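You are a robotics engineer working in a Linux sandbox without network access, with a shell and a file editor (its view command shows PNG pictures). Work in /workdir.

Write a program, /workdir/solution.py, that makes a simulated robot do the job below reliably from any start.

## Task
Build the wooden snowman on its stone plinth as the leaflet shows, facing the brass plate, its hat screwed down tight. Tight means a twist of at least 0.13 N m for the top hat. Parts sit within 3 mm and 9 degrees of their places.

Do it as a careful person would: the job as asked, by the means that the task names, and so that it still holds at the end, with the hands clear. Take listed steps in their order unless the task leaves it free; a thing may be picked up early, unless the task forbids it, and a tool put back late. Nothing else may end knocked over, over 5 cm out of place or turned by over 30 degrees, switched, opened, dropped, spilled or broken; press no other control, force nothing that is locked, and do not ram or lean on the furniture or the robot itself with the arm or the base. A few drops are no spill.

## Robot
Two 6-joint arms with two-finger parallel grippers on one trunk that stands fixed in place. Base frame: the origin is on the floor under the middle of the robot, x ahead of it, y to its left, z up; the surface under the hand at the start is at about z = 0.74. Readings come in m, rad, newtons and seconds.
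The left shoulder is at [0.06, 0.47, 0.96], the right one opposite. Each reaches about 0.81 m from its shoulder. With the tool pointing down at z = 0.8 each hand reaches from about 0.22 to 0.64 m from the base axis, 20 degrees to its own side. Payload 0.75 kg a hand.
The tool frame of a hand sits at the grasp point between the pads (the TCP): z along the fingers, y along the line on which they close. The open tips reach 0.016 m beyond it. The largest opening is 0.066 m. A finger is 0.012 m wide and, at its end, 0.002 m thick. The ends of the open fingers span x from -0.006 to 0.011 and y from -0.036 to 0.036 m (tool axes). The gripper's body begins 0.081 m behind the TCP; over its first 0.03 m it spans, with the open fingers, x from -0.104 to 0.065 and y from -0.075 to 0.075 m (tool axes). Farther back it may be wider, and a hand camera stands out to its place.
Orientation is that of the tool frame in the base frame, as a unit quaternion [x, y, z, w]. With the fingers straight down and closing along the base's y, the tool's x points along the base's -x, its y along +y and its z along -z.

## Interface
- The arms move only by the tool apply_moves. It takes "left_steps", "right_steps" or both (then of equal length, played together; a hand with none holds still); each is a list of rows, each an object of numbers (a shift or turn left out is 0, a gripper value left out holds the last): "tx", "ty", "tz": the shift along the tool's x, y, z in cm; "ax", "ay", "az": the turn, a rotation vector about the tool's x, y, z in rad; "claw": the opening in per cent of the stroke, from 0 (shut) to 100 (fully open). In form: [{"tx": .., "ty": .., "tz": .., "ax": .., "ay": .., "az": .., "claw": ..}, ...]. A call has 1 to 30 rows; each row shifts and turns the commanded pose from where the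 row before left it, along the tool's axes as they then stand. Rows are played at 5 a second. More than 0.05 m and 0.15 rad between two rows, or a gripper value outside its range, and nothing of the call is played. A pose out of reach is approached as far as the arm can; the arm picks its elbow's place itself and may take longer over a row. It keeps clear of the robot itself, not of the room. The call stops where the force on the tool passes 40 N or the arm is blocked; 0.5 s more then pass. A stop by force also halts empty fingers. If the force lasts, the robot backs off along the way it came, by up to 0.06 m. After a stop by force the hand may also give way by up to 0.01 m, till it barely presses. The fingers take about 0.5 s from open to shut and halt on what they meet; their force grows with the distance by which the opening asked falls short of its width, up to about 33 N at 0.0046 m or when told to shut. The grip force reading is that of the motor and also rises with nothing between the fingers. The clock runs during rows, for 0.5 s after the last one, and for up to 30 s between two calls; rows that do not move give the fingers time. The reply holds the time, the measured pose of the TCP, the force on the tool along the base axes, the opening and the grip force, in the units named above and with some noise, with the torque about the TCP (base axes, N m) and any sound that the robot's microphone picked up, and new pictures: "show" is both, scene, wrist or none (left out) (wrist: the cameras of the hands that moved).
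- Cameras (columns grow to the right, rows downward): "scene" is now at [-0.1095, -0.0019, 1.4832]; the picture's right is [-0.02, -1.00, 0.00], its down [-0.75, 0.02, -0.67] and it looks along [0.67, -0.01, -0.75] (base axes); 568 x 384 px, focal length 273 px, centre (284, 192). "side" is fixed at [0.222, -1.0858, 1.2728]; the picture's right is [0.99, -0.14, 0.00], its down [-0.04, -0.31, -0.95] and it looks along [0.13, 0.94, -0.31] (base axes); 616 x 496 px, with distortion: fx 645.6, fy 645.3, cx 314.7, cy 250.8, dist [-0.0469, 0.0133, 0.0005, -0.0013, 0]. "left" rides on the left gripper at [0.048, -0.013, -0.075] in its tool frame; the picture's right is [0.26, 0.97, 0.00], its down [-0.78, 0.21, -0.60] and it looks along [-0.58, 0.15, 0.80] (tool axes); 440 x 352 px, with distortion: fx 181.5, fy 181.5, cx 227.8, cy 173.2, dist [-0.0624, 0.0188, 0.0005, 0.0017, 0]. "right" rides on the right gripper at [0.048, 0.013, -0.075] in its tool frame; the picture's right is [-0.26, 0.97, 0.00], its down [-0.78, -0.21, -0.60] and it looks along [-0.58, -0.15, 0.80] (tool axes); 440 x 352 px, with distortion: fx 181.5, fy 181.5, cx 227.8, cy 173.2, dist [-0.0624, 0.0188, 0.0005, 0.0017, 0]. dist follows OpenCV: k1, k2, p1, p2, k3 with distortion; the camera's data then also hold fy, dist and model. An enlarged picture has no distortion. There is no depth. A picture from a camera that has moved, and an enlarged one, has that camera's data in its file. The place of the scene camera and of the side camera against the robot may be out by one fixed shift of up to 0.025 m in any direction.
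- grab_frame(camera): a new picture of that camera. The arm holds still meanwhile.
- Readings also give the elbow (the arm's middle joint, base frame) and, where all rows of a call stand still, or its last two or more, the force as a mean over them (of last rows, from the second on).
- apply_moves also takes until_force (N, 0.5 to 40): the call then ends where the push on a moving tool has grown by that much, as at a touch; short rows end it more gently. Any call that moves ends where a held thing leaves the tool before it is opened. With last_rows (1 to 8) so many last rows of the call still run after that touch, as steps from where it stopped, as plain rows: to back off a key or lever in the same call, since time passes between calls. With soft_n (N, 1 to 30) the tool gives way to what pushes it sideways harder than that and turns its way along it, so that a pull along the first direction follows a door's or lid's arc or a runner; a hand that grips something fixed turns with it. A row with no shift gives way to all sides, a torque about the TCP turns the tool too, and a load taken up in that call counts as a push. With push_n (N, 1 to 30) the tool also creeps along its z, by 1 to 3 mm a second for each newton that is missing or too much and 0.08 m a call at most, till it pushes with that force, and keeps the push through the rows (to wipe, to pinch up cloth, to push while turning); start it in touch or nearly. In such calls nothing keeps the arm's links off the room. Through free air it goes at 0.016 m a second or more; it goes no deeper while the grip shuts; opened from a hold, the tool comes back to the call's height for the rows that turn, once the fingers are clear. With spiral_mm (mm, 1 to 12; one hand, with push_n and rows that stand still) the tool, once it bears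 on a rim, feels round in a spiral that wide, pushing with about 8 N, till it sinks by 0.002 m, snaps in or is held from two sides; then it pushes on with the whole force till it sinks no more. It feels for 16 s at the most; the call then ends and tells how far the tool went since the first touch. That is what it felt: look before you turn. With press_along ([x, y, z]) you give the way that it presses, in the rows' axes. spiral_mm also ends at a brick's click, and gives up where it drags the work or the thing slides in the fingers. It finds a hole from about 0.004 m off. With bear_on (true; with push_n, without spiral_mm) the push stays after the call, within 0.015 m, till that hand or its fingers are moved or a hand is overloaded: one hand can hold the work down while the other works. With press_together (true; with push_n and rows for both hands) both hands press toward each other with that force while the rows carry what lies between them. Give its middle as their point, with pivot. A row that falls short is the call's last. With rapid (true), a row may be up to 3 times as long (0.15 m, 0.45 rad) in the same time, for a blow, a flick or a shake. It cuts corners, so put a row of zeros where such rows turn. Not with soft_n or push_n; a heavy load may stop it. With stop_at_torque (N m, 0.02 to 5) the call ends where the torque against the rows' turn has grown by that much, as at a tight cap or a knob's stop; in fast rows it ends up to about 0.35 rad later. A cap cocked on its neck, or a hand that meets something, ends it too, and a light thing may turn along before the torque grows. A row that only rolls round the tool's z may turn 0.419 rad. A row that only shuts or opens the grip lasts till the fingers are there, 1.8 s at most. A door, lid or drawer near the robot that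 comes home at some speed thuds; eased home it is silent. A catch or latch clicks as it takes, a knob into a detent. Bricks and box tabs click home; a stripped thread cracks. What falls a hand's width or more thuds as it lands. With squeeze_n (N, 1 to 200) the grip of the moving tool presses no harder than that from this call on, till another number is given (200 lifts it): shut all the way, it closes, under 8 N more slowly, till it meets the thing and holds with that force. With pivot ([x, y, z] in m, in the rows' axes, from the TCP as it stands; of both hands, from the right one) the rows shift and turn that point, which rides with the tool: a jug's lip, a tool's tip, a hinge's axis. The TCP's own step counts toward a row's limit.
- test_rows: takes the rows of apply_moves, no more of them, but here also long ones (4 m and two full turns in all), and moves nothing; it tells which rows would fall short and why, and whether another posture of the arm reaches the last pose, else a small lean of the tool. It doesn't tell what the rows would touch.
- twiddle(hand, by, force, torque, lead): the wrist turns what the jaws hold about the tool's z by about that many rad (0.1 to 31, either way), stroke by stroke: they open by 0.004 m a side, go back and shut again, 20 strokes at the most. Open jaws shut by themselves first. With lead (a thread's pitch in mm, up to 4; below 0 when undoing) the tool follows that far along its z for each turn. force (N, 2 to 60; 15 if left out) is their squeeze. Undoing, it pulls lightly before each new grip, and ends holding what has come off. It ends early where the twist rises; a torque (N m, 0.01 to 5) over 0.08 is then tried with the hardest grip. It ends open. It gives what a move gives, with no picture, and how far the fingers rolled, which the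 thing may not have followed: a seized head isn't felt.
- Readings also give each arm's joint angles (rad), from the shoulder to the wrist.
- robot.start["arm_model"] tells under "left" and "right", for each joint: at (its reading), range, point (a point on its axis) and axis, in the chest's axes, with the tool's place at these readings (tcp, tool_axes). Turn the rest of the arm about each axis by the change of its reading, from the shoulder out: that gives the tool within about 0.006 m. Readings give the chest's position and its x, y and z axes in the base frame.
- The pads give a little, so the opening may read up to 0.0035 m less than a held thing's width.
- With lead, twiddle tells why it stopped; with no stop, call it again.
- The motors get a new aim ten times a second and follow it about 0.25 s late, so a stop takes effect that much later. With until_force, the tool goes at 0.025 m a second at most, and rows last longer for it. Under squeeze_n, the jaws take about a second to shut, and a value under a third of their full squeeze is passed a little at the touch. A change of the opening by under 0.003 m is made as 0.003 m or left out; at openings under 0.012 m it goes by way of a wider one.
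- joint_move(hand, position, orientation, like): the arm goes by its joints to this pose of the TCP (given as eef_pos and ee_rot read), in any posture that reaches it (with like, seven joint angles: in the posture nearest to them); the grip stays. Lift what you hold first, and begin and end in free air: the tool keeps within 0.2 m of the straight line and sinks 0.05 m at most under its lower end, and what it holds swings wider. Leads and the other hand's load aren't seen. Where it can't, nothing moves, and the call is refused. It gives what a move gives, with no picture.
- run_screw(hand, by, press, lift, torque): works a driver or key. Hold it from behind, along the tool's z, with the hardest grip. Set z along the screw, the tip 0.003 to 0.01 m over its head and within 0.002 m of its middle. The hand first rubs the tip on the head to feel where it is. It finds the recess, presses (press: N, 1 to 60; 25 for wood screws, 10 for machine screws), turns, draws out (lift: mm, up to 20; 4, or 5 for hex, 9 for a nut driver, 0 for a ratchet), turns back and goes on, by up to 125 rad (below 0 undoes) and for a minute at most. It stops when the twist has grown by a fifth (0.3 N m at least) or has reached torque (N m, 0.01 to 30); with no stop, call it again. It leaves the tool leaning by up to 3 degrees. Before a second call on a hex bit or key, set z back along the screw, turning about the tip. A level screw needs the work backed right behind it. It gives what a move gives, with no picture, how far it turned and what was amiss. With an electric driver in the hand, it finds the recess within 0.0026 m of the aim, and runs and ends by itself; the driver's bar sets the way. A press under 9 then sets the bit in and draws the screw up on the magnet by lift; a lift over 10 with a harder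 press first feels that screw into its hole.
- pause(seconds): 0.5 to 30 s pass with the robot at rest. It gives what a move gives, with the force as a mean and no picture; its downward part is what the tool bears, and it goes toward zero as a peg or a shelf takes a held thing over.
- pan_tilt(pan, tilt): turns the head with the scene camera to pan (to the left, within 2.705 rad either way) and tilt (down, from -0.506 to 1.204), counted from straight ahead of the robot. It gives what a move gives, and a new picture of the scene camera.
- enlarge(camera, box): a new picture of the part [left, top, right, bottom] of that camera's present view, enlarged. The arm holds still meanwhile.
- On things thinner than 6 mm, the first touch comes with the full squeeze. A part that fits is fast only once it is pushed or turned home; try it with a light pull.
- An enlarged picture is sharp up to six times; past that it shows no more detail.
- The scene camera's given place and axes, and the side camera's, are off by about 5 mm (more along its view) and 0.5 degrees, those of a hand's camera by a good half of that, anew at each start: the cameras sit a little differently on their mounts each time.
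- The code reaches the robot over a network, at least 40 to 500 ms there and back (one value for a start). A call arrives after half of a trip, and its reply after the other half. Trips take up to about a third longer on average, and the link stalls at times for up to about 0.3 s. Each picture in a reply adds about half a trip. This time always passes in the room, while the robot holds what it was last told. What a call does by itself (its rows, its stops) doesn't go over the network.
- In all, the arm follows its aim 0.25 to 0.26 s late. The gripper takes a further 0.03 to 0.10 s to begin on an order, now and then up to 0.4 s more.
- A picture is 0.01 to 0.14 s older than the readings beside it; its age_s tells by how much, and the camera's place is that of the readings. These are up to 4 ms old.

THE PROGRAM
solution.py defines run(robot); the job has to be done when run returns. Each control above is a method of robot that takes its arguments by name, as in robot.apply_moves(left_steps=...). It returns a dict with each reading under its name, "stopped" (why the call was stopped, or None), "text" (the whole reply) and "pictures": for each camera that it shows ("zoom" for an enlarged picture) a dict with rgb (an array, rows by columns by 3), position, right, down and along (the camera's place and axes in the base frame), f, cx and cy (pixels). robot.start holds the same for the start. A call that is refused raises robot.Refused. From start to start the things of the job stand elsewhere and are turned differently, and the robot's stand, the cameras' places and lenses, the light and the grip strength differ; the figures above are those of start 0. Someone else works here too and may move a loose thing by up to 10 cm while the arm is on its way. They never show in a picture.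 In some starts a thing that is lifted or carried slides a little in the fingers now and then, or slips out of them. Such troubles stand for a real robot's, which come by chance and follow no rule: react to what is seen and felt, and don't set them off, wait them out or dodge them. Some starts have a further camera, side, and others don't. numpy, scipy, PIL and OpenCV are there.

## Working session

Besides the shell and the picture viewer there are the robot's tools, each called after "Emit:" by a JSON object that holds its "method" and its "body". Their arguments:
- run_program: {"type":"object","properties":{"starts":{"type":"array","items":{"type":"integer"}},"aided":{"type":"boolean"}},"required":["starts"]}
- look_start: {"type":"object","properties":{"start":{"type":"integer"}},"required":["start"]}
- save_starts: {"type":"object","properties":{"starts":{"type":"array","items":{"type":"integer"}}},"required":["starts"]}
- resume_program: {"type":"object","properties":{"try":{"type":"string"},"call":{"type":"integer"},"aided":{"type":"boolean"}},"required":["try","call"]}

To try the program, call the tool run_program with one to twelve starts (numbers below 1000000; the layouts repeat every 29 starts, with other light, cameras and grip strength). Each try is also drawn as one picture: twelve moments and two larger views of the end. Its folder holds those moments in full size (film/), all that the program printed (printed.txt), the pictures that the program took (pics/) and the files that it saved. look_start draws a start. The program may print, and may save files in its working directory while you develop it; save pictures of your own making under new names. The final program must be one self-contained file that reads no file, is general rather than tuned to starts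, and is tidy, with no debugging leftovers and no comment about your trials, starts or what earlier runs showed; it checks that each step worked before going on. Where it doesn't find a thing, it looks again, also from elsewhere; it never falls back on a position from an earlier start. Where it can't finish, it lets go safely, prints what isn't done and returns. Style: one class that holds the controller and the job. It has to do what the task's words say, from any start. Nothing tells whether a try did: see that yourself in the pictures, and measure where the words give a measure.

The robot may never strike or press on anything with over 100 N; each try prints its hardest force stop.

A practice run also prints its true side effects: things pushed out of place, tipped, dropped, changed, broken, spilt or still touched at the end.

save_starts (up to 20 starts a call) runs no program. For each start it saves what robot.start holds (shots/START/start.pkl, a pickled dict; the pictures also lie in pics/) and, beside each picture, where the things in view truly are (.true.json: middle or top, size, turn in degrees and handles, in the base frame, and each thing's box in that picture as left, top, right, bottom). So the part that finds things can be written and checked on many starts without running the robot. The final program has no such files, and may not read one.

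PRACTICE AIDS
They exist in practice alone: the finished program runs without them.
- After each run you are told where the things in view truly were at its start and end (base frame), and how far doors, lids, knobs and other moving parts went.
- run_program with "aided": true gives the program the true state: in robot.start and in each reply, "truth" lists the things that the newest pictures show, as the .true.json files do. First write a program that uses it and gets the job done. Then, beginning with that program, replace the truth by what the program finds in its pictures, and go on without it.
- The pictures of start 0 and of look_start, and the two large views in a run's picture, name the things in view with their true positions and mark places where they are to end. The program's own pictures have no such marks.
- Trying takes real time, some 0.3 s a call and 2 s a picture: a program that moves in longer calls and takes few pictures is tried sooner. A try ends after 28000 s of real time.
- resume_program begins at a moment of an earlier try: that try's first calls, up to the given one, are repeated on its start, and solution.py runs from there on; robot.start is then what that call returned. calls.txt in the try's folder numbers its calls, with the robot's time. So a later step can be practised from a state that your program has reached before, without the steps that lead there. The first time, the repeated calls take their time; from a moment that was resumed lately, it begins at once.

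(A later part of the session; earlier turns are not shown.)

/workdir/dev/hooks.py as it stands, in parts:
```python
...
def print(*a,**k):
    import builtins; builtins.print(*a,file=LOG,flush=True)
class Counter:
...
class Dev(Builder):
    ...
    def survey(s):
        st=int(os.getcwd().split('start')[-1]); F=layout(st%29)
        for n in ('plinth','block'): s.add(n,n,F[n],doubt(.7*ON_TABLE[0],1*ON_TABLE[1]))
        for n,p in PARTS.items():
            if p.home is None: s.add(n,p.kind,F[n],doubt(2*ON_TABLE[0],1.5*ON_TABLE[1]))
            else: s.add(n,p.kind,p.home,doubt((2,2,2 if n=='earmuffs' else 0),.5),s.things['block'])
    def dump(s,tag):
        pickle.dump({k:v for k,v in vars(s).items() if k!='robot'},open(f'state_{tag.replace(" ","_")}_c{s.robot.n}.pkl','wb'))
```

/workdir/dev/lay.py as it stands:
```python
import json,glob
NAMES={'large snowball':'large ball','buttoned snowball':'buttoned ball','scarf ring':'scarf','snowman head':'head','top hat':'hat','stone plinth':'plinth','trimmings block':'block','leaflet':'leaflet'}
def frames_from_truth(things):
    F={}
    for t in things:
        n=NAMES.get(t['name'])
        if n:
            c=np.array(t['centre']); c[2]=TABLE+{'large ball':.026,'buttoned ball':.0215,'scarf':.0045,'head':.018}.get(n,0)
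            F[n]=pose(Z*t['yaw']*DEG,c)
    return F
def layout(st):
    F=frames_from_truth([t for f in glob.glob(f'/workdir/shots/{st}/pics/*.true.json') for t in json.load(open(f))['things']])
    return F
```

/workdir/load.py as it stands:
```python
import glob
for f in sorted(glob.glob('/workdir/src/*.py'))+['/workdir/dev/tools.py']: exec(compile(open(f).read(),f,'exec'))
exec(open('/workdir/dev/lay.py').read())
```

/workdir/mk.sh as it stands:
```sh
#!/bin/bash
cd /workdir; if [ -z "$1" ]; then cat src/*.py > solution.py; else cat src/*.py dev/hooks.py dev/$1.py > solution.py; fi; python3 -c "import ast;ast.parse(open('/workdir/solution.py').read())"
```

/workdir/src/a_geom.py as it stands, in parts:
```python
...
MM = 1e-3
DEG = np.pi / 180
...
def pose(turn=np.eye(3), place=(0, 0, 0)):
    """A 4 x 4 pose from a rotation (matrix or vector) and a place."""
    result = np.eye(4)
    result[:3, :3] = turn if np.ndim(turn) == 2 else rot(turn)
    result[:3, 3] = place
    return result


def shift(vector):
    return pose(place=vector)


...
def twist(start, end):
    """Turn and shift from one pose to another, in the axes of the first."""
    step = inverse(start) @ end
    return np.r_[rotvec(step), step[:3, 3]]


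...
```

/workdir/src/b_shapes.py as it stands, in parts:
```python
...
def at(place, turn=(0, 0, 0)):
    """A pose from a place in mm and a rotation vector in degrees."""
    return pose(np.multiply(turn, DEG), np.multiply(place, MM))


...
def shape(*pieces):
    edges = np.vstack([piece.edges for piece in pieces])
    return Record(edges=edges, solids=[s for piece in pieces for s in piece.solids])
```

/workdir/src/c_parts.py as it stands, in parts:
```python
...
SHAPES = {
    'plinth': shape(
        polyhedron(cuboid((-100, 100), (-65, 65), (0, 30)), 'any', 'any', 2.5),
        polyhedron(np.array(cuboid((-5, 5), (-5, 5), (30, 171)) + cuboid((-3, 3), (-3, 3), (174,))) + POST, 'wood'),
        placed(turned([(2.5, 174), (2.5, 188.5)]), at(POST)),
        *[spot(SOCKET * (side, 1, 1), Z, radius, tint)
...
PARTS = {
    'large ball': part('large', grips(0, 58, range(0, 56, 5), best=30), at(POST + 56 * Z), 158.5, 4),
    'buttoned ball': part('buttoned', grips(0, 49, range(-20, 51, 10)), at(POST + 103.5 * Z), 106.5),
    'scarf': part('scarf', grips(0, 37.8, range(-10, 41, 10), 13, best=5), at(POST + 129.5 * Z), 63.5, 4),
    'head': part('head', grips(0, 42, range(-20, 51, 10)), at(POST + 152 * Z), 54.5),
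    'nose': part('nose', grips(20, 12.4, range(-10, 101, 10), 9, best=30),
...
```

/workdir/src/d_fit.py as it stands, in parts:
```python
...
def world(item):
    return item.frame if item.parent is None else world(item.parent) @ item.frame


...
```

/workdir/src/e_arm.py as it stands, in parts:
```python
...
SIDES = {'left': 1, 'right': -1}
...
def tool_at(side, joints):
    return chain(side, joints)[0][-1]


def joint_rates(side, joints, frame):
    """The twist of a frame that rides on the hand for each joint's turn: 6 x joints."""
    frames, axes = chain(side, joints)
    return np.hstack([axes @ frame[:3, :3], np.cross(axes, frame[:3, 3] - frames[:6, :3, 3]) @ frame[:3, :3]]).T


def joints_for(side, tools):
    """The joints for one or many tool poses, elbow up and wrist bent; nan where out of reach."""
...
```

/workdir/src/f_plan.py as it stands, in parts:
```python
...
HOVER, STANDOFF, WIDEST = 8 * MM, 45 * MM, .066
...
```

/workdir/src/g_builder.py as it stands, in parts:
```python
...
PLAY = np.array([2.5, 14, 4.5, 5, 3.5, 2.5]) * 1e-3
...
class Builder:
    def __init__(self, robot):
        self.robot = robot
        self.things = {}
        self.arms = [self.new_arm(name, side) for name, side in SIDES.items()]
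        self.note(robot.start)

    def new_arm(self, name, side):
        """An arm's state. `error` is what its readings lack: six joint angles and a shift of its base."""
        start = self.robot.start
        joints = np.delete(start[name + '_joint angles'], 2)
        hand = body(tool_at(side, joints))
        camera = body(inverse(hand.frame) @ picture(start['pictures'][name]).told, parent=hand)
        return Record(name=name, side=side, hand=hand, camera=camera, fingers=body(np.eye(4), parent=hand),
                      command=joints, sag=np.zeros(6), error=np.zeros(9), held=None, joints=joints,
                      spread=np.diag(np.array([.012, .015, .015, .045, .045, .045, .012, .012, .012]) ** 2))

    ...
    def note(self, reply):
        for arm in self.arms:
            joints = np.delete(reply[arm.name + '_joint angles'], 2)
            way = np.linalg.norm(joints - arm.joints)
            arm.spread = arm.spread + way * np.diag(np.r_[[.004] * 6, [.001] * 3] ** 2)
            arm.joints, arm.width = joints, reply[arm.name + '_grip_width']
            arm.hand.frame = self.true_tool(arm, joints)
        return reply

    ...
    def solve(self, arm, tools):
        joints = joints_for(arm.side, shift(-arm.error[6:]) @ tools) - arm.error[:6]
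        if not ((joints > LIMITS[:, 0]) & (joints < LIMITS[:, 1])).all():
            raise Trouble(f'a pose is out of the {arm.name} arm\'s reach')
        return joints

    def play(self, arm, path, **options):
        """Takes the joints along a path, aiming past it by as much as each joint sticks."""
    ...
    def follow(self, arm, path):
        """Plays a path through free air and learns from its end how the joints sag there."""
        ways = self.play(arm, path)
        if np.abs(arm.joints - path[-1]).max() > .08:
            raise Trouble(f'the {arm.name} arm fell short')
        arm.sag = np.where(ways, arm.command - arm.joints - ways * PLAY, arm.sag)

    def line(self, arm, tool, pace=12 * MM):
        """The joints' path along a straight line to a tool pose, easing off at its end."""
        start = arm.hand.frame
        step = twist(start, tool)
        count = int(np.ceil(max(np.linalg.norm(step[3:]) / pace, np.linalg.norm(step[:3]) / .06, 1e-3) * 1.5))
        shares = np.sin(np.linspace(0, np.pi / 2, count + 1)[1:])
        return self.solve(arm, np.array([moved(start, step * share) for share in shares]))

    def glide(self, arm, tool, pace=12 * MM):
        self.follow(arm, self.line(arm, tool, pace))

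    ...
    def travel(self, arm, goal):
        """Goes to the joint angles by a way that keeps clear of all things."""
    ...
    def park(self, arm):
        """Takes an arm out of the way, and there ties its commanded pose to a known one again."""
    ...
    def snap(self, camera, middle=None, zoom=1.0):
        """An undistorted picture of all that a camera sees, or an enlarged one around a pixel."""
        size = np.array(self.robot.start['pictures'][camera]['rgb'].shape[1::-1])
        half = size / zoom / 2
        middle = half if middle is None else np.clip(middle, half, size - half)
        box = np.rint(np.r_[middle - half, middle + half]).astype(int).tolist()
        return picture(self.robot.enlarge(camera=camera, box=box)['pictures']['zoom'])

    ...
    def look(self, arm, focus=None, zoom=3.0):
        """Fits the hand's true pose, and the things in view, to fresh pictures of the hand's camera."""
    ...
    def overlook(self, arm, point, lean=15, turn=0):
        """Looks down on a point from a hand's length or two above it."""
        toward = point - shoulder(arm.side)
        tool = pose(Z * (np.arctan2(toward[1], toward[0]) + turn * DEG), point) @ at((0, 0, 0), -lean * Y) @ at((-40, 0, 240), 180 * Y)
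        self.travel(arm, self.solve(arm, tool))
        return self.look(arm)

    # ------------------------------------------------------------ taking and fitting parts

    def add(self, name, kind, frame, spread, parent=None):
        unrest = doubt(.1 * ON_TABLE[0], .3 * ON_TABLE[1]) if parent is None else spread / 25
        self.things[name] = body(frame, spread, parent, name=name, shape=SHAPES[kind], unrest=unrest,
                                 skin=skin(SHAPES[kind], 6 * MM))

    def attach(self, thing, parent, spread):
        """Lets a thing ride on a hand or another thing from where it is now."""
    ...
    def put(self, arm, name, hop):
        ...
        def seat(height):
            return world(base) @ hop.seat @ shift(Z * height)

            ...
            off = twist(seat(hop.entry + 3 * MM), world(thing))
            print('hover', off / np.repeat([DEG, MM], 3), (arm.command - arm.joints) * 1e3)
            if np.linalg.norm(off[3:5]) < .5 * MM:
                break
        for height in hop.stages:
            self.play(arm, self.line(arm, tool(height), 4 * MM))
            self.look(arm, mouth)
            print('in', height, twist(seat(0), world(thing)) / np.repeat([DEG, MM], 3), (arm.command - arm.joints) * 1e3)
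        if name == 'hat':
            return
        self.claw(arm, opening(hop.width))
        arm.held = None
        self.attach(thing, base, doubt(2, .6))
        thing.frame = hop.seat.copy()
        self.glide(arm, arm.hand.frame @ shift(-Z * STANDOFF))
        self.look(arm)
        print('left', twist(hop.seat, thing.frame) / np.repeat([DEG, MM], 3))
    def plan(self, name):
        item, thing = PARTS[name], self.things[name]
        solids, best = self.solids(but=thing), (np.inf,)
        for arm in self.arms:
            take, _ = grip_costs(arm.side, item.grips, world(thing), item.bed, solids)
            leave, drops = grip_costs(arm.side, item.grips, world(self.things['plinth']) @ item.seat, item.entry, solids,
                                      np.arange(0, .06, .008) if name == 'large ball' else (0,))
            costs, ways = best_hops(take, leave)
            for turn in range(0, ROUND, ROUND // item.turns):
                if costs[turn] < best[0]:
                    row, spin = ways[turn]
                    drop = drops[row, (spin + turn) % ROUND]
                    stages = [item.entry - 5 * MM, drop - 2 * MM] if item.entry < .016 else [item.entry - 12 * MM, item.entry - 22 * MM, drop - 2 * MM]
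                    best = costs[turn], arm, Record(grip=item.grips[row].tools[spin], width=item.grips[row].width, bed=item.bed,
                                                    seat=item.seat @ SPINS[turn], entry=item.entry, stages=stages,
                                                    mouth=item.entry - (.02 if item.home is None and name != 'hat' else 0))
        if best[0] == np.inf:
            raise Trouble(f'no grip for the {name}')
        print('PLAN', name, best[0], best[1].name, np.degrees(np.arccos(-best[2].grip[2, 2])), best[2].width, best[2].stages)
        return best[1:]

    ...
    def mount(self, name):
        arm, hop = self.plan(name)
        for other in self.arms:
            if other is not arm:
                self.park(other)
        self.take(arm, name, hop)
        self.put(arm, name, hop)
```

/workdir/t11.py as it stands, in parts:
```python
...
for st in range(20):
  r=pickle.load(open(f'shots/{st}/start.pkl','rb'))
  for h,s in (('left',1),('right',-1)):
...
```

```bash
cd /workdir; python3 - <<'E'
import pickle,numpy as np
np.set_printoptions(precision=1,suppress=True,linewidth=200)
o=pickle.load(open('runs/014_start2/tests.pkl','rb'))
for t,c,q,*_ in o:
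    if t in('ramp','wait'): print(t[0],' '.join(f'{a*1e3:5.1f}/{b*1e3:5.1f}' for a,b in zip(c,q)))
for tag in ('dither','oneway'):
    d=np.array([(c-q)*1e3 for t,c,q,*_ in o if t==tag]); print(tag,d.mean(0),d.std(0))
E
```

```text
r   0.0/ -1.2   0.0/ 14.1   0.0/  6.6   0.0/ -2.7   0.0/  0.3   0.0/  2.4
w   0.0/  0.8   0.0/ 14.1   0.0/  6.6   0.0/ -2.7   0.0/ -1.7   0.0/  2.4
r   1.5/  0.8   4.0/ 12.1   2.0/  8.6   2.0/ -3.7   2.0/  0.3   1.5/  3.4
r   3.0/  1.8   8.0/ 14.1   4.0/  8.6   4.0/ -2.7   4.0/  2.3   3.0/  3.4
r   4.5/  5.8  12.0/ 14.1   6.0/  8.6   6.0/ -2.7   6.0/  4.3   4.5/  9.4
r   6.0/  5.8  16.0/ 14.1   8.0/  8.6   8.0/  3.3   8.0/  5.3   6.0/  9.4
r   7.5/  5.8  20.0/ 19.1  10.0/ 13.6  10.0/ 10.3  10.0/  5.3   7.5/  7.4
r   9.0/  6.8  24.0/ 25.1  12.0/ 13.6  12.0/ 15.3  12.0/  5.3   9.0/  7.4
w   9.0/  6.8  24.0/ 25.1  12.0/ 15.6  12.0/ 15.3  12.0/  7.3   9.0/  2.4
r  10.5/  8.8  28.0/ 30.1  14.0/ 16.6  14.0/ 15.3  14.0/ 12.3  10.5/  5.4
r  12.0/  8.8  32.0/ 33.1  16.0/ 16.6  16.0/ 22.3  16.0/ 12.3  12.0/  2.4
r  13.5/ 10.8  36.0/ 39.1  18.0/ 18.6  18.0/ 18.3  18.0/ 21.3  13.5/  9.4
r  15.0/ 10.8  40.0/ 44.1  20.0/ 20.6  20.0/ 23.3  20.0/ 23.3  15.0/  9.4
r  16.5/ 13.8  44.0/ 46.1  22.0/ 20.6  22.0/ 22.3  22.0/ 23.3  16.5/ 14.4
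r  18.0/ 15.8  48.0/ 49.1  24.0/ 23.6  24.0/ 29.3  24.0/ 23.3  18.0/ 12.4
w  18.0/ 15.8  48.0/ 51.1  24.0/ 25.6  24.0/ 29.3  24.0/ 23.3  18.0/ 12.4
r  16.5/ 15.8  44.0/ 51.1  22.0/ 25.6  22.0/ 22.3  22.0/ 25.3  16.5/ 16.4
r  15.0/ 15.8  40.0/ 51.1  20.0/ 25.6  20.0/ 22.3  20.0/ 18.3  15.0/ 16.4
r  13.5/ 13.8  36.0/ 51.1  18.0/ 25.6  18.0/ 18.3  18.0/ 19.3  13.5/ 16.4
r  12.0/ 12.8  32.0/ 51.1  16.0/ 25.6  16.0/ 15.3  16.0/ 16.3  12.0/ 16.4
r  10.5/ 10.8  28.0/ 51.1  14.0/ 23.6  14.0/ 13.3  14.0/ 18.3  10.5/ 14.4
r   9.0/ 10.8  24.0/ 51.1  12.0/ 23.6  12.0/ 13.3  12.0/ 18.3   9.0/ 10.4
w   9.0/ 10.8  24.0/ 49.1  12.0/ 22.6  12.0/ 13.3  12.0/ 16.3   9.0/ 10.4
r   7.5/  8.8  20.0/ 49.1  10.0/ 20.6  10.0/  8.3  10.0/ 12.3   7.5/  9.4
r   6.0/  5.8  16.0/ 49.1   8.0/ 18.6   8.0/  8.3   8.0/ 14.3   6.0/  7.4
r   4.5/  5.8  12.0/ 44.1   6.0/ 16.6   6.0/  8.3   6.0/ 11.3   4.5/  2.4
r   3.0/  3.8   8.0/ 40.1   4.0/ 16.6   4.0/  8.3   4.0/  7.3   3.0/ -1.6
r   1.5/  3.8   4.0/ 39.1   2.0/ 13.6   2.0/  3.3   2.0/  7.3   1.5/ -3.6
r   0.0/  1.8   0.0/ 32.1   0.0/ 13.6   0.0/ -0.7   0.0/  5.3   0.0/  2.4
w   0.0/  1.8   0.0/ 30.1   0.0/ 11.6   0.0/ -0.7   0.0/  5.3   0.0/  2.4
r  -1.5/ -1.2  -4.0/ 28.1  -2.0/  9.6  -2.0/  1.3  -2.0/  2.3  -1.5/ -8.6
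r  -3.0/ -3.2  -8.0/ 26.1  -4.0/  8.6  -4.0/ -5.7  -4.0/  0.3  -3.0/ -6.6
r  -4.5/ -3.2 -12.0/ 18.1  -6.0/  6.6  -6.0/-10.7  -6.0/ -1.7  -4.5/  0.4
r  -6.0/ -5.2 -16.0/ 14.1  -8.0/  6.6  -8.0/ -9.7  -8.0/ -4.7  -6.0/ -6.6
r  -7.5/ -8.2 -20.0/ 11.1 -10.0/  3.6 -10.0/ -5.7 -10.0/ -4.7  -7.5/-13.6
r  -9.0/-10.2 -24.0/  7.1 -12.0/  1.6 -12.0/ -3.7 -12.0/ -4.7  -9.0/-20.6
w  -9.0/-10.2 -24.0/  5.1 -12.0/ -0.4 -12.0/ -3.7 -12.0/ -6.7  -9.0/-20.6
r -10.5/-10.2 -28.0/  5.1 -14.0/ -2.4 -14.0/-17.7 -14.0/ -6.7 -10.5/ -6.6
r -12.0/-10.2 -32.0/  0.1 -16.0/ -5.4 -16.0/-17.7 -16.0/ -9.7 -12.0/ -8.6
r -13.5/-13.2 -36.0/ -6.9 -18.0/ -7.4 -18.0/-16.7 -18.0/-13.7 -13.5/-13.6
r -15.0/-13.2 -40.0/ -6.9 -20.0/ -7.4 -20.0/-21.7 -20.0/-13.7 -15.0/-15.6
r -16.5/-17.2 -44.0/ -9.9 -22.0/-10.4 -22.0/-19.7 -22.0/-13.7 -16.5/-20.6
r -18.0/-19.2 -48.0/-13.9 -24.0/-14.4 -24.0/-19.7 -24.0/-13.7 -18.0/-25.6
w -18.0/-19.2 -48.0/-14.9 -24.0/-16.4 -24.0/-19.7 -24.0/-13.7 -18.0/-25.6
r -16.5/-19.2 -44.0/-14.9 -22.0/-17.4 -22.0/-19.7 -22.0/-18.7 -16.5/-27.6
r -15.0/-19.2 -40.0/-14.9 -20.0/-16.4 -20.0/-19.7 -20.0/-22.7 -15.0/-25.6
r -13.5/-17.2 -36.0/-16.9 -18.0/-16.4 -18.0/-19.7 -18.0/-16.7 -13.5/-22.6
r -12.0/-15.2 -32.0/-16.9 -16.0/-16.4 -16.0/ -9.7 -16.0/-15.7 -12.0/-23.6
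r -10.5/-15.2 -28.0/-16.9 -14.0/-14.4 -14.0/ -5.7 -14.0/-15.7 -10.5/-23.6
r  -9.0/-13.2 -24.0/-16.9 -12.0/-14.4 -12.0/-10.7 -12.0/-11.7  -9.0/-18.6
w  -9.0/-12.2 -24.0/-14.9 -12.0/-12.4 -12.0/-10.7 -12.0/-11.7  -9.0/-18.6
r  -7.5/ -8.2 -20.0/-14.9 -10.0/-10.4 -10.0/-16.7 -10.0/-11.7  -7.5/-10.6
r  -6.0/ -8.2 -16.0/-11.9  -8.0/ -7.4  -8.0/ -5.7  -8.0/ -8.7  -6.0/-11.6
r  -4.5/ -8.2 -12.0/ -7.9  -6.0/ -7.4  -6.0/  1.3  -6.0/ -6.7  -4.5/-11.6
r  -3.0/ -1.2  -8.0/ -4.9  -4.0/ -3.4  -4.0/-12.7  -4.0/ -6.7  -3.0/  0.4
r  -1.5/ -1.2  -4.0/  0.1  -2.0/ -2.4  -2.0/ -2.7  -2.0/ -2.7  -1.5/ -1.6
r   0.0/ -1.2   0.0/  4.1   0.0/ -0.4   0.0/  4.3   0.0/ -1.7   0.0/ -3.6
w   0.0/ -1.2   0.0/  4.1   0.0/  1.6   0.0/  4.3   0.0/ -1.7   0.0/ -3.6
dither [  1.4 -20.2  -4.6   1.4  -4.4   1.9] [1.7 2.2 2.6 4.1 2.9 5.4]
oneway [ 3.2 -8.2  7.5  1.3 -4.2  2.6] [1.6 2.  2.4 3.2 1.6 4.2]
```

```bash
cd /workdir; python3 - <<'E'
exec(open('load.py').read())
np.set_printoptions(precision=2,suppress=True,linewidth=200)
o=pickle.load(open('runs/014_start2/tests.pkl','rb'))
q0=joints_for(1,pose(Z*-1.0,(.36,.2,.98))@at((0,0,0),-30*Y)@at((0,0,0),20*Z)@at((0,0,0),180*Y)); print(q0)
J=joint_rates(1,q0,tool_at(1,q0))
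for tag in ('dither','oneway'):
    d=np.array([(c-q)*1e3 for t,c,q,*_ in o if t==tag]); d-=d.mean(0); print(tag,'cart sd',(d@J.T).std(0)); print(np.corrcoef(d.T)); print('lag1',[round(np.corrcoef(d[1:,j],d[:-1,j])[0,1],2) for j in range(6)])
e=np.array([x[6] for x in o])*1e3; print('read pose - fk',e.mean(0),e.std(0))
print(np.diff([x[3] for x in o])[[2,3,4,7,8,70,71,100]])
for t,c,q,tm,f,tq,_ in o[2:30]: print(t[0],f,tq)
E
```

```text
[ 0.65 -0.1   2.05  0.27  0.71 -0.16]
dither cart sd [2.46 3.65 2.67 1.02 0.75 0.75]
[[ 1.   -0.12  0.33 -0.15 -0.4   0.4 ]
 [-0.12  1.   -0.42 -0.28  0.18  0.22]
 [ 0.33 -0.42  1.    0.22 -0.3  -0.01]
 [-0.15 -0.28  0.22  1.   -0.31 -0.88]
 [-0.4   0.18 -0.3  -0.31  1.    0.16]
 [ 0.4   0.22 -0.01 -0.88  0.16  1.  ]]
lag1 [np.float64(0.45), np.float64(-0.06), np.float64(0.06), np.float64(0.06), np.float64(0.56), np.float64(0.06)]
oneway cart sd [1.72 2.78 1.41 0.87 0.54 0.59]
[[ 1.    0.33 -0.14 -0.54  0.11  0.76]
 [ 0.33  1.   -0.65 -0.03  0.37  0.13]
 [-0.14 -0.65  1.   -0.2  -0.25  0.02]
 [-0.54 -0.03 -0.2   1.   -0.28 -0.89]
 [ 0.11  0.37 -0.25 -0.28  1.    0.31]
 [ 0.76  0.13  0.02 -0.89  0.31  1.  ]]
lag1 [np.float64(-0.18), np.float64(0.65), np.float64(0.51), np.float64(-0.09), np.float64(-0.32), np.float64(0.07)]
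read pose - fk [-0.12 -0.94 -0.77 -0.08  0.02  0.01] [0.97 1.21 1.17 0.3  0.26 0.27]
[1.1 1.1 1.  2.5 1.  2.9 2.8 2.1]
r [0.5, 1.1, -1.1] [-0.26, -0.28, 0.08]
r [1.1, 0.5, 1.2] [0.01, -0.07, -0.06]
r [-2.7, 2.2, 2.3] [-0.25, -0.29, 0.11]
r [1.7, -0.8, 5.7] [-0.03, -0.22, 0.0]
r [2.1, -1.3, 7.3] [0.19, 0.2, -0.08]
r [2.0, -0.2, 6.3] [0.04, -0.04, -0.01]
w [-0.3, -0.2, 3.2] [-0.13, -0.37, 0.09]
r [-2.1, 1.4, 2.4] [-0.13, -0.38, 0.07]
r [0.3, -0.2, 3.9] [-0.11, -0.34, 0.1]
r [-0.9, 1.6, 2.5] [-0.16, -0.21, 0.03]
r [-2.3, 0.1, 2.5] [-0.13, -0.39, 0.09]
r [1.8, 0.5, 6.0] [0.03, 0.17, -0.03]
r [1.9, -1.7, 5.4] [0.01, -0.13, 0.0]
w [-0.2, 0.3, 4.9] [0.01, -0.12, -0.04]
r [-1.7, 1.1, 1.3] [0.13, 0.03, -0.05]
r [2.3, -0.8, 2.0] [0.09, 0.31, -0.02]
r [-1.3, 0.5, -0.2] [0.08, 0.32, 0.0]
r [1.6, -0.7, -1.8] [0.13, 0.39, -0.05]
r [-4.9, 1.7, -7.1] [-0.2, -0.28, 0.17]
r [-0.4, -0.7, -3.8] [0.21, 0.35, -0.08]
w [1.3, -2.0, -3.8] [0.18, 0.3, -0.04]
r [3.3, -3.6, -4.0] [0.13, 0.38, -0.04]
r [-2.4, -0.2, -11.3] [-0.23, -0.27, 0.19]
r [1.9, -2.9, -6.9] [0.09, 0.03, -0.02]
r [2.6, -2.6, -6.4] [0.17, 0.3, -0.1]
r [-1.1, -0.8, -10.2] [-0.12, -0.07, 0.04]
r [1.1, -1.4, -7.4] [0.07, 0.26, -0.04]
w [1.9, -2.4, -6.2] [0.06, 0.19, -0.04]
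```

```bash
cd /workdir; cat > dev/e7.py <<'E'
def run(robot):
    b=Dev(Counter(robot)); b.survey(); rng=np.random.default_rng(0); out=[]
    for arm in b.arms: b.park(arm)
    arm=b.arms[0]
    q0=joints_for(1,pose(Z*-1.0,(.36,.2,.98))@at((0,0,0),-30*Y)@at((0,0,0),20*Z)@at((0,0,0),180*Y)); b.travel(arm,q0); T0=tool_at(1,q0)
    def rec(tag,r):
        b.note(r); out.append((tag,arm.joints-q0,twist(T0,pose(Rotation.from_quat(r['left_ee_rot']).as_matrix(),r['left_eef_pos']))))
    def go(tag,rows,**k): rec(tag,robot.apply_moves(left_steps=rows,**k))
    for k in range(8): go('zero',[{},{}])
    for k in range(10): go('tiny',[{'tz':.001*(-1)**k},{}])
    for k in range(16): go('ab%d'%(k%2),[{'tz':1*(-1)**k,'tx':.7*(-1)**k,'ty':.5*(-1)**k},{},{}])
    for k in range(16): go('uf%d'%(k%2),[{'tz':1*(-1)**k,'tx':.7*(-1)**k,'ty':.5*(-1)**k},{},{}],until_force=35)
    for k in range(16): go('sl%d'%(k%2),[{'tz':.1*(-1)**k,'tx':.07*(-1)**k,'ty':.05*(-1)**k}]*10+[{},{}])
    for k in range(20): go('ramp',[{'tz':.03},{}])
    for k in range(16):
        T=T0@shift(np.array([.007,.005,.01])*(1-k%2))
        rec('jm%d'%(k%2),robot.joint_move(hand='left',position=T[:3,3].tolist(),orientation=Rotation.from_matrix(T[:3,:3]).as_quat().tolist(),like=np.insert(q0,2,0).tolist()))
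    pickle.dump(out,open('tests.pkl','wb'))
E
./mk.sh e7
```

```text
(no output)
```

Emit:
{"method": "run_program", "body": {"starts": [2], "aided": true}}

```text
start 2: the program ran to its end; ended at 166 s after 107 calls; force stops 0; side effects: none; picture: runs/015_start2/film.png
truly, at the start (base frame, m): stone plinth middle [0.405, 0.121, 0.834], turned -94.0 degrees; large snowball middle [0.275, 0.191, 0.766], turned -101.0 degrees; buttoned snowball middle [0.369, 0.37, 0.762], turned 13.0 degrees; snowman head middle [0.474, 0.282, 0.758], turned 48.0 degrees; scarf ring middle [0.372, 0.294, 0.744], turned -160.0 degrees; earmuff band middle [0.362, -0.137, 0.783], turned -95.0 degrees; carrot nose middle [0.235, -0.092, 0.788], turned -95.0 degrees; mitten arm middle [0.314, -0.098, 0.784], turned -95.0 degrees; mitten arm middle [0.308, -0.168, 0.784], turned -95.0 degrees; toy broom middle [0.416, -0.108, 0.806], turned -95.0 degrees; tall fir tree middle [0.413, -0.177, 0.798], turned -95.0 degrees; top hat middle [0.54, 0.183, 0.756], turned -75.0 degrees; trimmings block middle [0.336, -0.135, 0.771], turned -95.0 degrees; leaflet middle [0.707, 0.136, 0.873], turned -92.0 degrees
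truly, at the end (base frame, m): stone plinth middle [0.405, 0.121, 0.834], turned -94.0 degrees; large snowball middle [0.275, 0.191, 0.766], turned -101.0 degrees; buttoned snowball middle [0.369, 0.37, 0.762], turned 13.0 degrees; snowman head middle [0.474, 0.282, 0.758], turned 48.0 degrees; scarf ring middle [0.372, 0.294, 0.744], turned -160.0 degrees; earmuff band middle [0.362, -0.137, 0.783], turned -95.0 degrees; carrot nose middle [0.235, -0.092, 0.788], turned -95.0 degrees; mitten arm middle [0.314, -0.098, 0.784], turned -95.0 degrees; mitten arm middle [0.308, -0.168, 0.784], turned -95.0 degrees; toy broom middle [0.416, -0.108, 0.806], turned -95.0 degrees; tall fir tree middle [0.413, -0.177, 0.798], turned -95.0 degrees; top hat middle [0.54, 0.183, 0.756], turned -75.0 degrees; leaflet middle [0.707, 0.136, 0.873], turned -92.0 degrees; trimmings block middle [0.336, -0.135, 0.771], turned -95.0 degrees; big white pom-pom middle [0.53, -0.457, 0.778], turned -90.0 degrees; big green pom-pom middle [0.53, -0.523, 0.778], turned -90.0 degrees
```

```bash
cd /workdir; python3 - <<'E'
import pickle,numpy as np
np.set_printoptions(precision=1,suppress=True,linewidth=200)
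o=pickle.load(open('runs/015_start2/tests.pkl','rb'))
for tag in dict.fromkeys(t for t,*_ in o):
    q=np.array([x[1] for x in o if x[0]==tag])*1e3; c=np.array([x[2] for x in o if x[0]==tag])*1e3
    np.set_printoptions(precision=2); print(tag,'q sd',q[1:].std(0),'cart sd',c[1:].std(0),'mean',c[1:].mean(0))
    if tag in('tiny','ramp','ab0'): print(np.c_[np.rint(q),c].round(1))
E
```

```text
zero q sd [0.   0.   0.99 0.   0.7  0.  ] cart sd [1.07 0.99 0.99 0.38 0.09 0.36] mean [ 0.91 24.7  -4.8   5.94  0.08  7.51]
tiny q sd [0.   0.42 0.   0.   0.   0.  ] cart sd [0.48 1.01 0.71 0.23 0.07 0.18] mean [-0.06 27.15 -5.35  7.22  0.36  8.49]
[[ 4.  18.   9.   1.   0.   2.  -0.7 25.7 -6.4  6.5  0.2  8.1]
 [ 4.  18.   9.   1.   0.   2.  -0.7 25.7 -6.4  6.7  0.3  8.2]
 [ 4.  18.   9.   1.   0.   2.  -0.7 25.7 -6.4  7.   0.3  8.2]
 [ 4.  19.   9.   1.   0.   2.  -0.7 25.7 -6.4  7.1  0.3  8.3]
 [ 4.  19.   9.   1.   0.   2.   0.3 27.9 -4.8  7.3  0.3  8.5]
 [ 4.  19.   9.   1.   0.   2.   0.3 27.9 -4.8  7.3  0.3  8.6]
 [ 4.  19.   9.   1.   0.   2.   0.3 27.9 -4.8  7.4  0.3  8.6]
 [ 4.  19.   9.   1.   0.   2.   0.3 27.9 -4.8  7.3  0.5  8.6]
 [ 4.  19.   9.   1.   0.   2.   0.3 27.9 -4.8  7.5  0.4  8.7]
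 [ 4.  19.   9.   1.   0.   2.   0.3 27.9 -4.8  7.5  0.4  8.7]]
ab0 q sd [0.99 0.   0.9  0.9  0.49 0.45] cart sd [0.1  0.78 0.33 0.25 0.26 0.25] mean [ 1.36 21.6  -1.35 11.59  3.84 16.36]
[[ -3.   28.   37.   22.  -38.  -31.    1.3  21.3  -1.2  12.3   3.4  16.2]
 [ -5.   30.   33.   22.  -37.  -31.    1.3  21.3  -1.2  11.2   4.1  16. ]
 [ -5.   30.   33.   22.  -37.  -31.    1.3  21.3  -1.2  11.3   4.1  16.1]
 [ -5.   30.   33.   22.  -37.  -31.    1.3  21.3  -1.2  11.5   3.7  16.3]
 [ -3.   30.   33.   20.  -38.  -30.    1.3  21.3  -1.2  11.7   3.6  16.5]
 [ -3.   30.   35.   22.  -38.  -31.    1.3  21.3  -1.2  11.8   3.9  16.7]
 [ -5.   30.   33.   22.  -38.  -31.    1.3  21.3  -1.2  11.6   4.1  16.4]
 [ -3.   30.   35.   20.  -38.  -30.    1.6  23.5  -2.2  12.    3.4  16.6]]
ab1 q sd [1.03 0.   1.07 0.35 1.46 0.83] cart sd [0.44 1.43 0.64 0.31 0.24 0.23] mean [ 0.18 42.91 -9.11 12.91  2.27 14.29]
uf0 q sd [1.07 0.   1.51 0.9  1.03 1.05] cart sd [0.27 0.87 0.29 0.4  0.21 0.25] mean [ 1.83 23.98 -2.16 12.4   3.79 16.97]
uf1 q sd [0.45 0.99 0.99 0.45 1.4  0.9 ] cart sd [0.26 0.84 0.93 0.4  0.11 0.23] mean [ 0.28 43.27 -8.98 13.05  2.3  14.6 ]
sl0 q sd [1.28 0.   0.   1.46 0.49 1.67] cart sd [0.31 0.91 0.16 0.26 0.3  0.09] mean [ 1.96 24.55 -2.34 12.22  3.87 17.2 ]
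sl1 q sd [1.03 0.   1.76 0.45 1.07 1.36] cart sd [0.55 1.37 0.49 0.46 0.44 0.29] mean [ 0.4  43.75 -9.34 12.97  2.35 14.74]
ramp q sd [1.45 0.31 1.36 0.31 4.12 0.  ] cart sd [0.66 4.49 1.28 1.11 0.4  0.21] mean [ 1.04 36.5  -6.63  9.68  1.04 13.73]
[[  2.   32.   16.    3.   -5.   -2.   -0.1  42.4  -9.4  12.    1.9  14.3]
 [  2.   32.   16.    3.   -5.   -2.    0.2  42.   -8.8  11.5   1.8  14.1]
 [  2.   32.   16.    3.   -3.   -2.    0.2  42.   -8.8  11.1   1.8  13.9]
 [  2.   32.   14.    3.   -3.   -2.    0.2  42.   -8.8  10.9   1.8  13.8]
 [  2.   32.   14.    3.   -3.   -2.   -0.4  40.2  -8.4  10.8   1.5  13.7]
 [  2.   32.   14.    3.   -3.   -2.    1.8  39.9  -7.   10.7   1.3  13.6]
 [  4.   32.   14.    3.   -5.   -2.    1.8  39.9  -7.   10.6   1.2  13.5]
 [  4.   32.   14.    3.   -5.   -2.    1.2  38.   -6.7  10.3   0.9  13.6]
 [  4.   32.   12.    3.   -5.   -2.    1.2  38.   -6.7  10.2   0.8  13.6]
 [  4.   32.   12.    3.   -5.   -2.    1.2  38.   -6.7  10.    0.8  13.6]
 [  4.   32.   12.    3.   -7.   -2.    1.2  38.   -6.7   9.7   0.8  13.5]
 [  4.   32.   12.    3.   -7.   -2.    1.2  38.   -6.7   9.6   0.8  13.6]
 [  4.   32.   12.    3.   -7.   -2.    1.2  38.   -6.7   9.5   0.7  13.5]
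 [  4.   32.   12.    3.   -9.   -2.    0.9  35.8  -5.7   9.1   0.9  13.6]
 [  4.   32.   12.    3.   -9.   -2.    2.1  33.4  -5.8   9.    0.9  13.6]
 [  6.   32.   12.    3.  -12.   -2.    1.5  31.5  -5.5   8.4   0.9  13.7]
 [  6.   32.   12.    3.  -12.   -2.    1.5  31.5  -5.5   8.4   0.8  13.8]
 [  6.   32.   12.    3.  -12.   -2.    1.5  31.5  -5.5   8.3   0.7  14. ]
 [  6.   33.   12.    4.  -16.   -2.    0.3  27.9  -4.8   7.9   0.7  14.1]
 [  6.   33.   12.    4.  -16.   -2.    0.6  27.5  -4.2   7.9   0.6  14.2]]
jm0 q sd [0.83 1.51 0.9  0.99 0.7  0.93] cart sd [0.46 0.96 1.12 0.11 0.25 0.28] mean [-2.67 22.15  0.07 10.46  4.89 15.38]
jm1 q sd [0.7  1.4  0.49 0.7  0.9  0.9 ] cart sd [0.44 1.43 1.09 0.48 0.15 0.43] mean [-3.23 40.47 -9.71 11.5   3.59 13.33]
```

```bash
cd /workdir; cat > dev/e7.py <<'E'
def run(robot):
    b=Dev(Counter(robot)); b.survey(); rng=np.random.default_rng(0); out=[]
    for arm in b.arms: b.park(arm)
    arm=b.arms[0]
    q0=joints_for(1,pose(Z*-1.0,(.36,.2,.98))@at((0,0,0),-30*Y)@at((0,0,0),20*Z)@at((0,0,0),180*Y)); b.travel(arm,q0); T0=tool_at(1,q0)
    def rec(tag,r):
        b.note(r); out.append((tag,arm.joints-q0,twist(T0,pose(Rotation.from_quat(r['left_ee_rot']).as_matrix(),r['left_eef_pos']))))
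    def go(tag,rows,**k): rec(tag,robot.apply_moves(left_steps=rows,**k))
    for k in range(36): go('az',[{'az':.0013},{}])
    for k in range(30): go('ax',[{'ax':.0013},{}])
    r=robot.apply_moves(left_steps=[{}],show='wrist'); print(r['text']); print({k:v for k,v in r['pictures']['left'].items() if k!='rgb'})
    pickle.dump(out,open('tests.pkl','wb'))
E
./mk.sh e7
```

```text
(no output)
```

Emit:
{"method": "run_program", "body": {"starts": [2], "aided": true}}

```text
start 2: the program ran to its end; ended at 87 s after 72 calls; force stops 0; side effects: none; picture: runs/016_start2/film.png
truly, at the start (base frame, m): stone plinth middle [0.405, 0.121, 0.834], turned -94.0 degrees; large snowball middle [0.275, 0.191, 0.766], turned -101.0 degrees; buttoned snowball middle [0.369, 0.37, 0.762], turned 13.0 degrees; snowman head middle [0.474, 0.282, 0.758], turned 48.0 degrees; scarf ring middle [0.372, 0.294, 0.744], turned -160.0 degrees; earmuff band middle [0.362, -0.137, 0.783], turned -95.0 degrees; carrot nose middle [0.235, -0.092, 0.788], turned -95.0 degrees; mitten arm middle [0.314, -0.098, 0.784], turned -95.0 degrees; mitten arm middle [0.308, -0.168, 0.784], turned -95.0 degrees; toy broom middle [0.416, -0.108, 0.806], turned -95.0 degrees; tall fir tree middle [0.413, -0.177, 0.798], turned -95.0 degrees; top hat middle [0.54, 0.183, 0.756], turned -75.0 degrees; trimmings block middle [0.336, -0.135, 0.771], turned -95.0 degrees; leaflet middle [0.707, 0.136, 0.873], turned -92.0 degrees
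truly, at the end (base frame, m): stone plinth middle [0.405, 0.121, 0.834], turned -94.0 degrees; large snowball middle [0.275, 0.191, 0.766], turned -101.0 degrees; buttoned snowball middle [0.369, 0.37, 0.762], turned 13.0 degrees; snowman head middle [0.474, 0.282, 0.758], turned 48.0 degrees; scarf ring middle [0.372, 0.294, 0.744], turned -160.0 degrees; earmuff band middle [0.362, -0.137, 0.783], turned -95.0 degrees; carrot nose middle [0.235, -0.092, 0.788], turned -95.0 degrees; mitten arm middle [0.314, -0.098, 0.784], turned -95.0 degrees; mitten arm middle [0.308, -0.168, 0.784], turned -95.0 degrees; toy broom middle [0.416, -0.108, 0.806], turned -95.0 degrees; tall fir tree middle [0.413, -0.177, 0.798], turned -95.0 degrees; top hat middle [0.54, 0.183, 0.756], turned -75.0 degrees; leaflet middle [0.707, 0.136, 0.873], turned -92.0 degrees; trimmings block middle [0.336, -0.135, 0.771], turned -95.0 degrees; big white pom-pom middle [0.53, -0.457, 0.778], turned -90.0 degrees; big green pom-pom middle [0.53, -0.523, 0.778], turned -90.0 degrees
```

```bash
cd /workdir; python3 - <<'E'
import pickle,numpy as np
np.set_printoptions(precision=1,suppress=True,linewidth=250)
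o=pickle.load(open('runs/016_start2/tests.pkl','rb'))
for tag in dict.fromkeys(t for t,*_ in o):
    q=np.array([x[1] for x in o if x[0]==tag])*1e3; c=np.array([x[2] for x in o if x[0]==tag])*1e3
    print(tag); print(np.rint(q).astype(int).T)
E
tail -22 runs/016_start2/log.txt | cut -c1-420
```

```text
az
[[ -1  -1  -1  -1   1   1   1   1   1   1   1   1   1   1   1   1   1   1   1   1   1   1   1   1   1   1   1   1   1   1   1   1   1   2   2   2]
 [ 16  16  16  18  18  18  18  18  18  18  18  18  19  19  19  19  19  19  19  19  19  19  19  21  21  21  21  21  21  21  21  21  21  21  23  23]
 [  5   5   7   7   7   7   9   9   9   9   9   9  10  10  10  10  10  10  10  10  10   9   9   9   9   9   9   9   9   9   9   9   9  10  10  10]
 [  6   6   6   6   8   8   8   8   8   8  10  10  11   8   8   8   6   6   4   4   4   6   6   6   6   6   6   6   6   8   6   6   6   6   6   6]
 [  2   2   2   0   0   0   0   0  -2  -2  -2  -2  -2  -2  -2  -2  -2  -2  -2  -2  -2  -2  -2  -2  -2  -2  -2  -2  -2  -2  -2  -2  -2  -2  -2  -2]
 [ -4  -4  -4 -12 -12 -12 -12 -12 -12 -12 -26 -26 -26 -26 -26 -26 -26 -26 -26 -26 -26 -35 -35 -35 -35 -35 -35 -35 -35 -47 -47 -47 -47 -47 -47 -47]]
ax
[[   2    2    2    1    1    1    1    1    1    1   -5   -5   -5   -5   -5   -5   -6   -6   -6  -10  -10  -10  -12  -12  -12  -19  -19  -19  -17  -17]
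 [  23   23   23   23   23   23   23   23   23   23   23   23   23   23   23   23   23   25   25   25   25   25   25   25   25   25   25   25   25   25]
 [  10   10   10   10   10   10   10   10   10   10   10   10   10   10   10   10   10   10   10   10   10   12   12   12   12   12   12   12   12   12]
 [   6    6    6   16   16   16   16   16   16   16   34   34   34   34   34   34   34   34   34   50   50   51   51   51   51   65   65   65   64   64]
 [  -2   -2   -2   -2   -2   -2   -2   -2   -2   -2   -2   -2   -2   -2   -2   -2    0    0    0    0    0    0    0    0    0    5    5    5    5    5]
 [ -47  -47  -47  -63  -63  -63  -63  -63  -63  -63  -77  -77  -77  -77  -77  -77  -77  -77  -77  -93  -93  -93  -93  -93  -93 -115 -114 -114 -114 -114]]
left_ee_rot: [0.333, 0.909, -0.168, 0.187]
left_force: [-3.8, 2.5, -1.4]
left_mean force: [-3.43, 2.82, -1.69]
left_wrist_torque: [-0.17, -0.19, 0.12]
left_grip_width: 0.066
left_gripper_force: 0.2
left_joint angles: [0.63, -0.073, 0.0, 2.061, 0.332, 0.717, -0.278]
left_elbow: [0.0899, 0.4481, 1.264]
right_eef_pos: [0.375, -0.4698, 1.1491]
right_ee_rot: [0.001, 0.99, 0.0, 0.138]
right_force: [-1.0, -0.2, 0.1]
right_mean force: [-0.97, 0.11, -0.04]
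right_wrist_torque: [-0.04, 0.03, 0.01]
right_grip_width: 0.066
right_gripper_force: 0.0
right_joint angles: [0.0, -0.293, 0.0, 1.604, 0.0, 1.553, 0.002]
right_elbow: [0.03, -0.47, 1.2641]
left joints allow a turn about the tool's z of: [2.793, -3.316]
chest position: [0.0, -0.0001, 0.96]
chest axes: [[1.0, 0.0, 0.0], [0.0, 1.0, 0.0], [0.0, 0.0, 1.0]]
head pan, tilt: [0.269, 0.958]
{'position': array([0.3 , 0.25, 1.01]), 'right': array([ 0.47,  0.84, -0.29]), 'down': array([ 0.55, -0.02,  0.83]), 'along': array([ 0.69, -0.55, -0.47]), 'f': 181.5, 'cx': 227.8, 'cy': 173.2, 'fy': 181.5, 'dist': array([-0.06,  0.02,  0.  ,  0.  ,  0.  ]), 'model': 'radial', 'age_s': 0.026}
```

```bash
cd /workdir; python3 - <<'E'
import pickle,numpy as np
for st in range(0,20,3):
    r=pickle.load(open(f'shots/{st}/start.pkl','rb')); print(r['chest position'],r['chest axes'][0],r['head pan, tilt'],r['pictures']['scene']['position'],r['pictures']['scene']['f'],r['pictures']['left']['right'])
s=open('src/g_builder.py').read()
s=s.replace("""            joints = np.delete(reply[arm.name + '_joint angles'], 2)
            way""","""            joints = read_joints(reply, arm.name)
            way""")
s=s.replace("joints = np.delete(start[name + '_joint angles'], 2)","joints = read_joints(start, name)")
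s=s.replace("""        self.things = {}
""","""        self.things = {}
        self.sizes = {name: np.array(raw['rgb'].shape[1::-1]) for name, raw in robot.start['pictures'].items()}
""")
s=s.replace("size = np.array(self.robot.start['pictures'][camera]['rgb'].shape[1::-1])","size = self.sizes[camera]")
s=s.replace("arm.sag = np.where(ways, arm.command - arm.joints - ways * PLAY, arm.sag)","arm.sag = arm.sag + np.where(ways, .6 * (path[-1] - arm.joints), 0)")
s=s.replace("name=name, shape=SHAPES[kind],","name=name, kind=kind, shape=SHAPES[kind],")
a=s.index("        self.look(arm)\n        self.glide(arm, tool(hop.entry + HOVER))"); b=s.index("        if name == 'hat':")
s=s[:a]+'''        self.look(arm)
        for height in (8, 5, 2.5):
            self.glide(arm, tool(hop.entry + height * MM))
            self.look(arm, mouth)
            print('hover', height, twist(seat(hop.entry), world(thing)) / np.repeat([DEG, MM], 3), (arm.command - arm.joints) * 1e3)
        for height in hop.stages:
            self.play(arm, self.line(arm, tool(height), 4 * MM))
            self.look(arm, mouth)
            print('in', height, twist(seat(0), world(thing)) / np.repeat([DEG, MM], 3), (arm.command - arm.joints) * 1e3)
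'''+s[b:]
s=s.replace("stages = [item.entry - 5 * MM, drop - 2 * MM] if item.entry < .016 else","stages = [item.entry - 1 * MM, item.entry - 5 * MM, -2 * MM, -4 * MM] if item.entry < .02 else")
open('src/g_builder.py','w').write(s)
s=open('src/e_arm.py').read()
s+='''

def read_joints(reply, name):
    """An arm's joint angles from a reply, made finer by the reading of its tool's pose."""
    side, joints = SIDES[name], np.delete(reply[name + '_joint angles'], 2)
    tool, weights = tool_at(side, joints), np.repeat([.7, 4], 3)
    read = pose(Rotation.from_quat(reply[name + '_ee_rot']).as_matrix(), reply[name + '_eef_pos'])
    rates = joint_rates(side, joints, tool) * weights[:, None]
    return joints + np.linalg.solve(rates.T @ rates + np.eye(6), rates.T @ (twist(tool, read) * weights))
'''
open('src/e_arm.py','w').write(s)
s=open('dev/hooks.py').read()
s+='''
def revive(robot,path):
    b=Dev.__new__(Dev); b.robot=Counter(robot); vars(b).update(pickle.load(open(path,'rb'))); b.robot.n=int(path.split('_c')[-1][:-4])
    b.sizes=dict(left=np.array([440,352]),right=np.array([440,352]),scene=np.array([568,384]))
    for n,t in b.things.items():
        t.kind=PARTS[n].kind if n in PARTS else n; t.shape=SHAPES[t.kind]
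    return b
'''
open('dev/hooks.py','w').write(s)
E
ls runs/013_start2/*.pkl
cat > dev/e6.py <<'E'
def run(robot):
    b=revive(robot,'/workdir/runs/013_start2/state_head_c184.pkl')
    try:
        for n in list(PARTS)[4:8]: b.mount(n); b.dump(n)
    except Exception: print(traceback.format_exc())
E
./mk.sh e6
```

```text
[0.0002, -0.0001, 0.9601] [1.0, -0.0002, 0.0] [-0.019, 0.843] [-0.1095 -0.0019  1.4832] 272.6 [-0.2554  0.9668  0.0105]
[0.0, -0.0001, 0.9601] [1.0, -0.0002, 0.0] [0.098, 0.92] [-0.1157  0.009   1.4759] 218.0 [-0.2546  0.967   0.0131]
[-0.0001, -0.0001, 0.9598] [1.0, 0.0, 0.0] [0.291, 0.997] [-0.1253  0.0245  1.469 ] 281.1 [-0.2559  0.9667  0.0111]
[-0.0002, 0.0001, 0.96] [1.0, -0.0002, 0.0] [0.126, 0.909] [-0.1152  0.0117  1.4768] 260.5 [-0.2553  0.9668  0.011 ]
[0.0, 0.0001, 0.9601] [1.0, -0.0002, 0.0] [0.026, 0.894] [-0.1133  0.0025  1.4782] 267.1 [-0.2561  0.9667  0.0066]
[-0.0001, -0.0, 0.9602] [1.0, -0.0002, 0.0] [0.36, 0.956] [-0.1239  0.0312  1.4725] 222.3 [-0.2548  0.9669  0.012 ]
[0.0, -0.0001, 0.96] [1.0, 0.0, 0.0] [0.031, 0.82] [-0.1079  0.0031  1.4854] 245.3 [-0.2543  0.9671  0.0098]
runs/013_start2/state_buttoned_ball_c104.pkl
runs/013_start2/state_head_c184.pkl
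runs/013_start2/state_large_ball_c57.pkl
runs/013_start2/state_prep_c18.pkl
runs/013_start2/state_scarf_c151.pkl
```

Emit:
{"method": "resume_program", "body": {"try": "013_start2", "call": 184, "aided": true}}

```text
start 2: the program ran to its end; ended at 336 s after 50 calls; force stops 1, the hardest at 40 N; side effects: snow block is still touched; snow arm2 is still touched; picture: runs/017_start2/film.png
truly, at the start (base frame, m): stone plinth middle [0.405, 0.121, 0.834], turned -94.0 degrees; large snowball middle [0.275, 0.191, 0.766], turned -101.0 degrees; buttoned snowball middle [0.369, 0.37, 0.762], turned 13.0 degrees; snowman head middle [0.474, 0.282, 0.758], turned 48.0 degrees; scarf ring middle [0.372, 0.294, 0.744], turned -160.0 degrees; earmuff band middle [0.362, -0.137, 0.783], turned -95.0 degrees; carrot nose middle [0.235, -0.092, 0.788], turned -95.0 degrees; mitten arm middle [0.314, -0.098, 0.784], turned -95.0 degrees; mitten arm middle [0.308, -0.168, 0.784], turned -95.0 degrees; toy broom middle [0.416, -0.108, 0.806], turned -95.0 degrees; tall fir tree middle [0.413, -0.177, 0.798], turned -95.0 degrees; top hat middle [0.54, 0.183, 0.756], turned -75.0 degrees; trimmings block middle [0.336, -0.135, 0.771], turned -95.0 degrees; leaflet middle [0.707, 0.136, 0.873], turned -92.0 degrees
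truly, at the end (base frame, m): stone plinth middle [0.405, 0.121, 0.834], turned -94.0 degrees; large snowball middle [0.419, 0.12, 0.798], turned -94.0 degrees; buttoned snowball middle [0.419, 0.12, 0.845], turned -94.0 degrees; snowman head middle [0.419, 0.121, 0.894], turned -90.0 degrees; scarf ring middle [0.419, 0.12, 0.872], turned -4.0 degrees; earmuff band middle [0.259, -0.129, 0.832], turned -120.0 degrees; carrot nose middle [0.263, 0.12, 0.746], turned 175.0 degrees; mitten arm middle [0.244, -0.074, 0.847], turned -112.0 degrees; mitten arm middle [0.209, -0.132, 0.864], turned -125.0 degrees; toy broom middle [0.327, -0.134, 0.815], turned -124.0 degrees; tall fir tree middle [0.287, -0.193, 0.827], turned -139.0 degrees; top hat middle [0.54, 0.183, 0.756], turned -75.0 degrees; trimmings block middle [0.233, -0.114, 0.835], turned -122.0 degrees; big white pom-pom middle [0.53, -0.457, 0.778], turned -90.0 degrees; big red pom-pom middle [0.595, -0.457, 0.778], turned -90.0 degrees; big green pom-pom middle [0.53, -0.523, 0.778], turned -90.0 degrees
```

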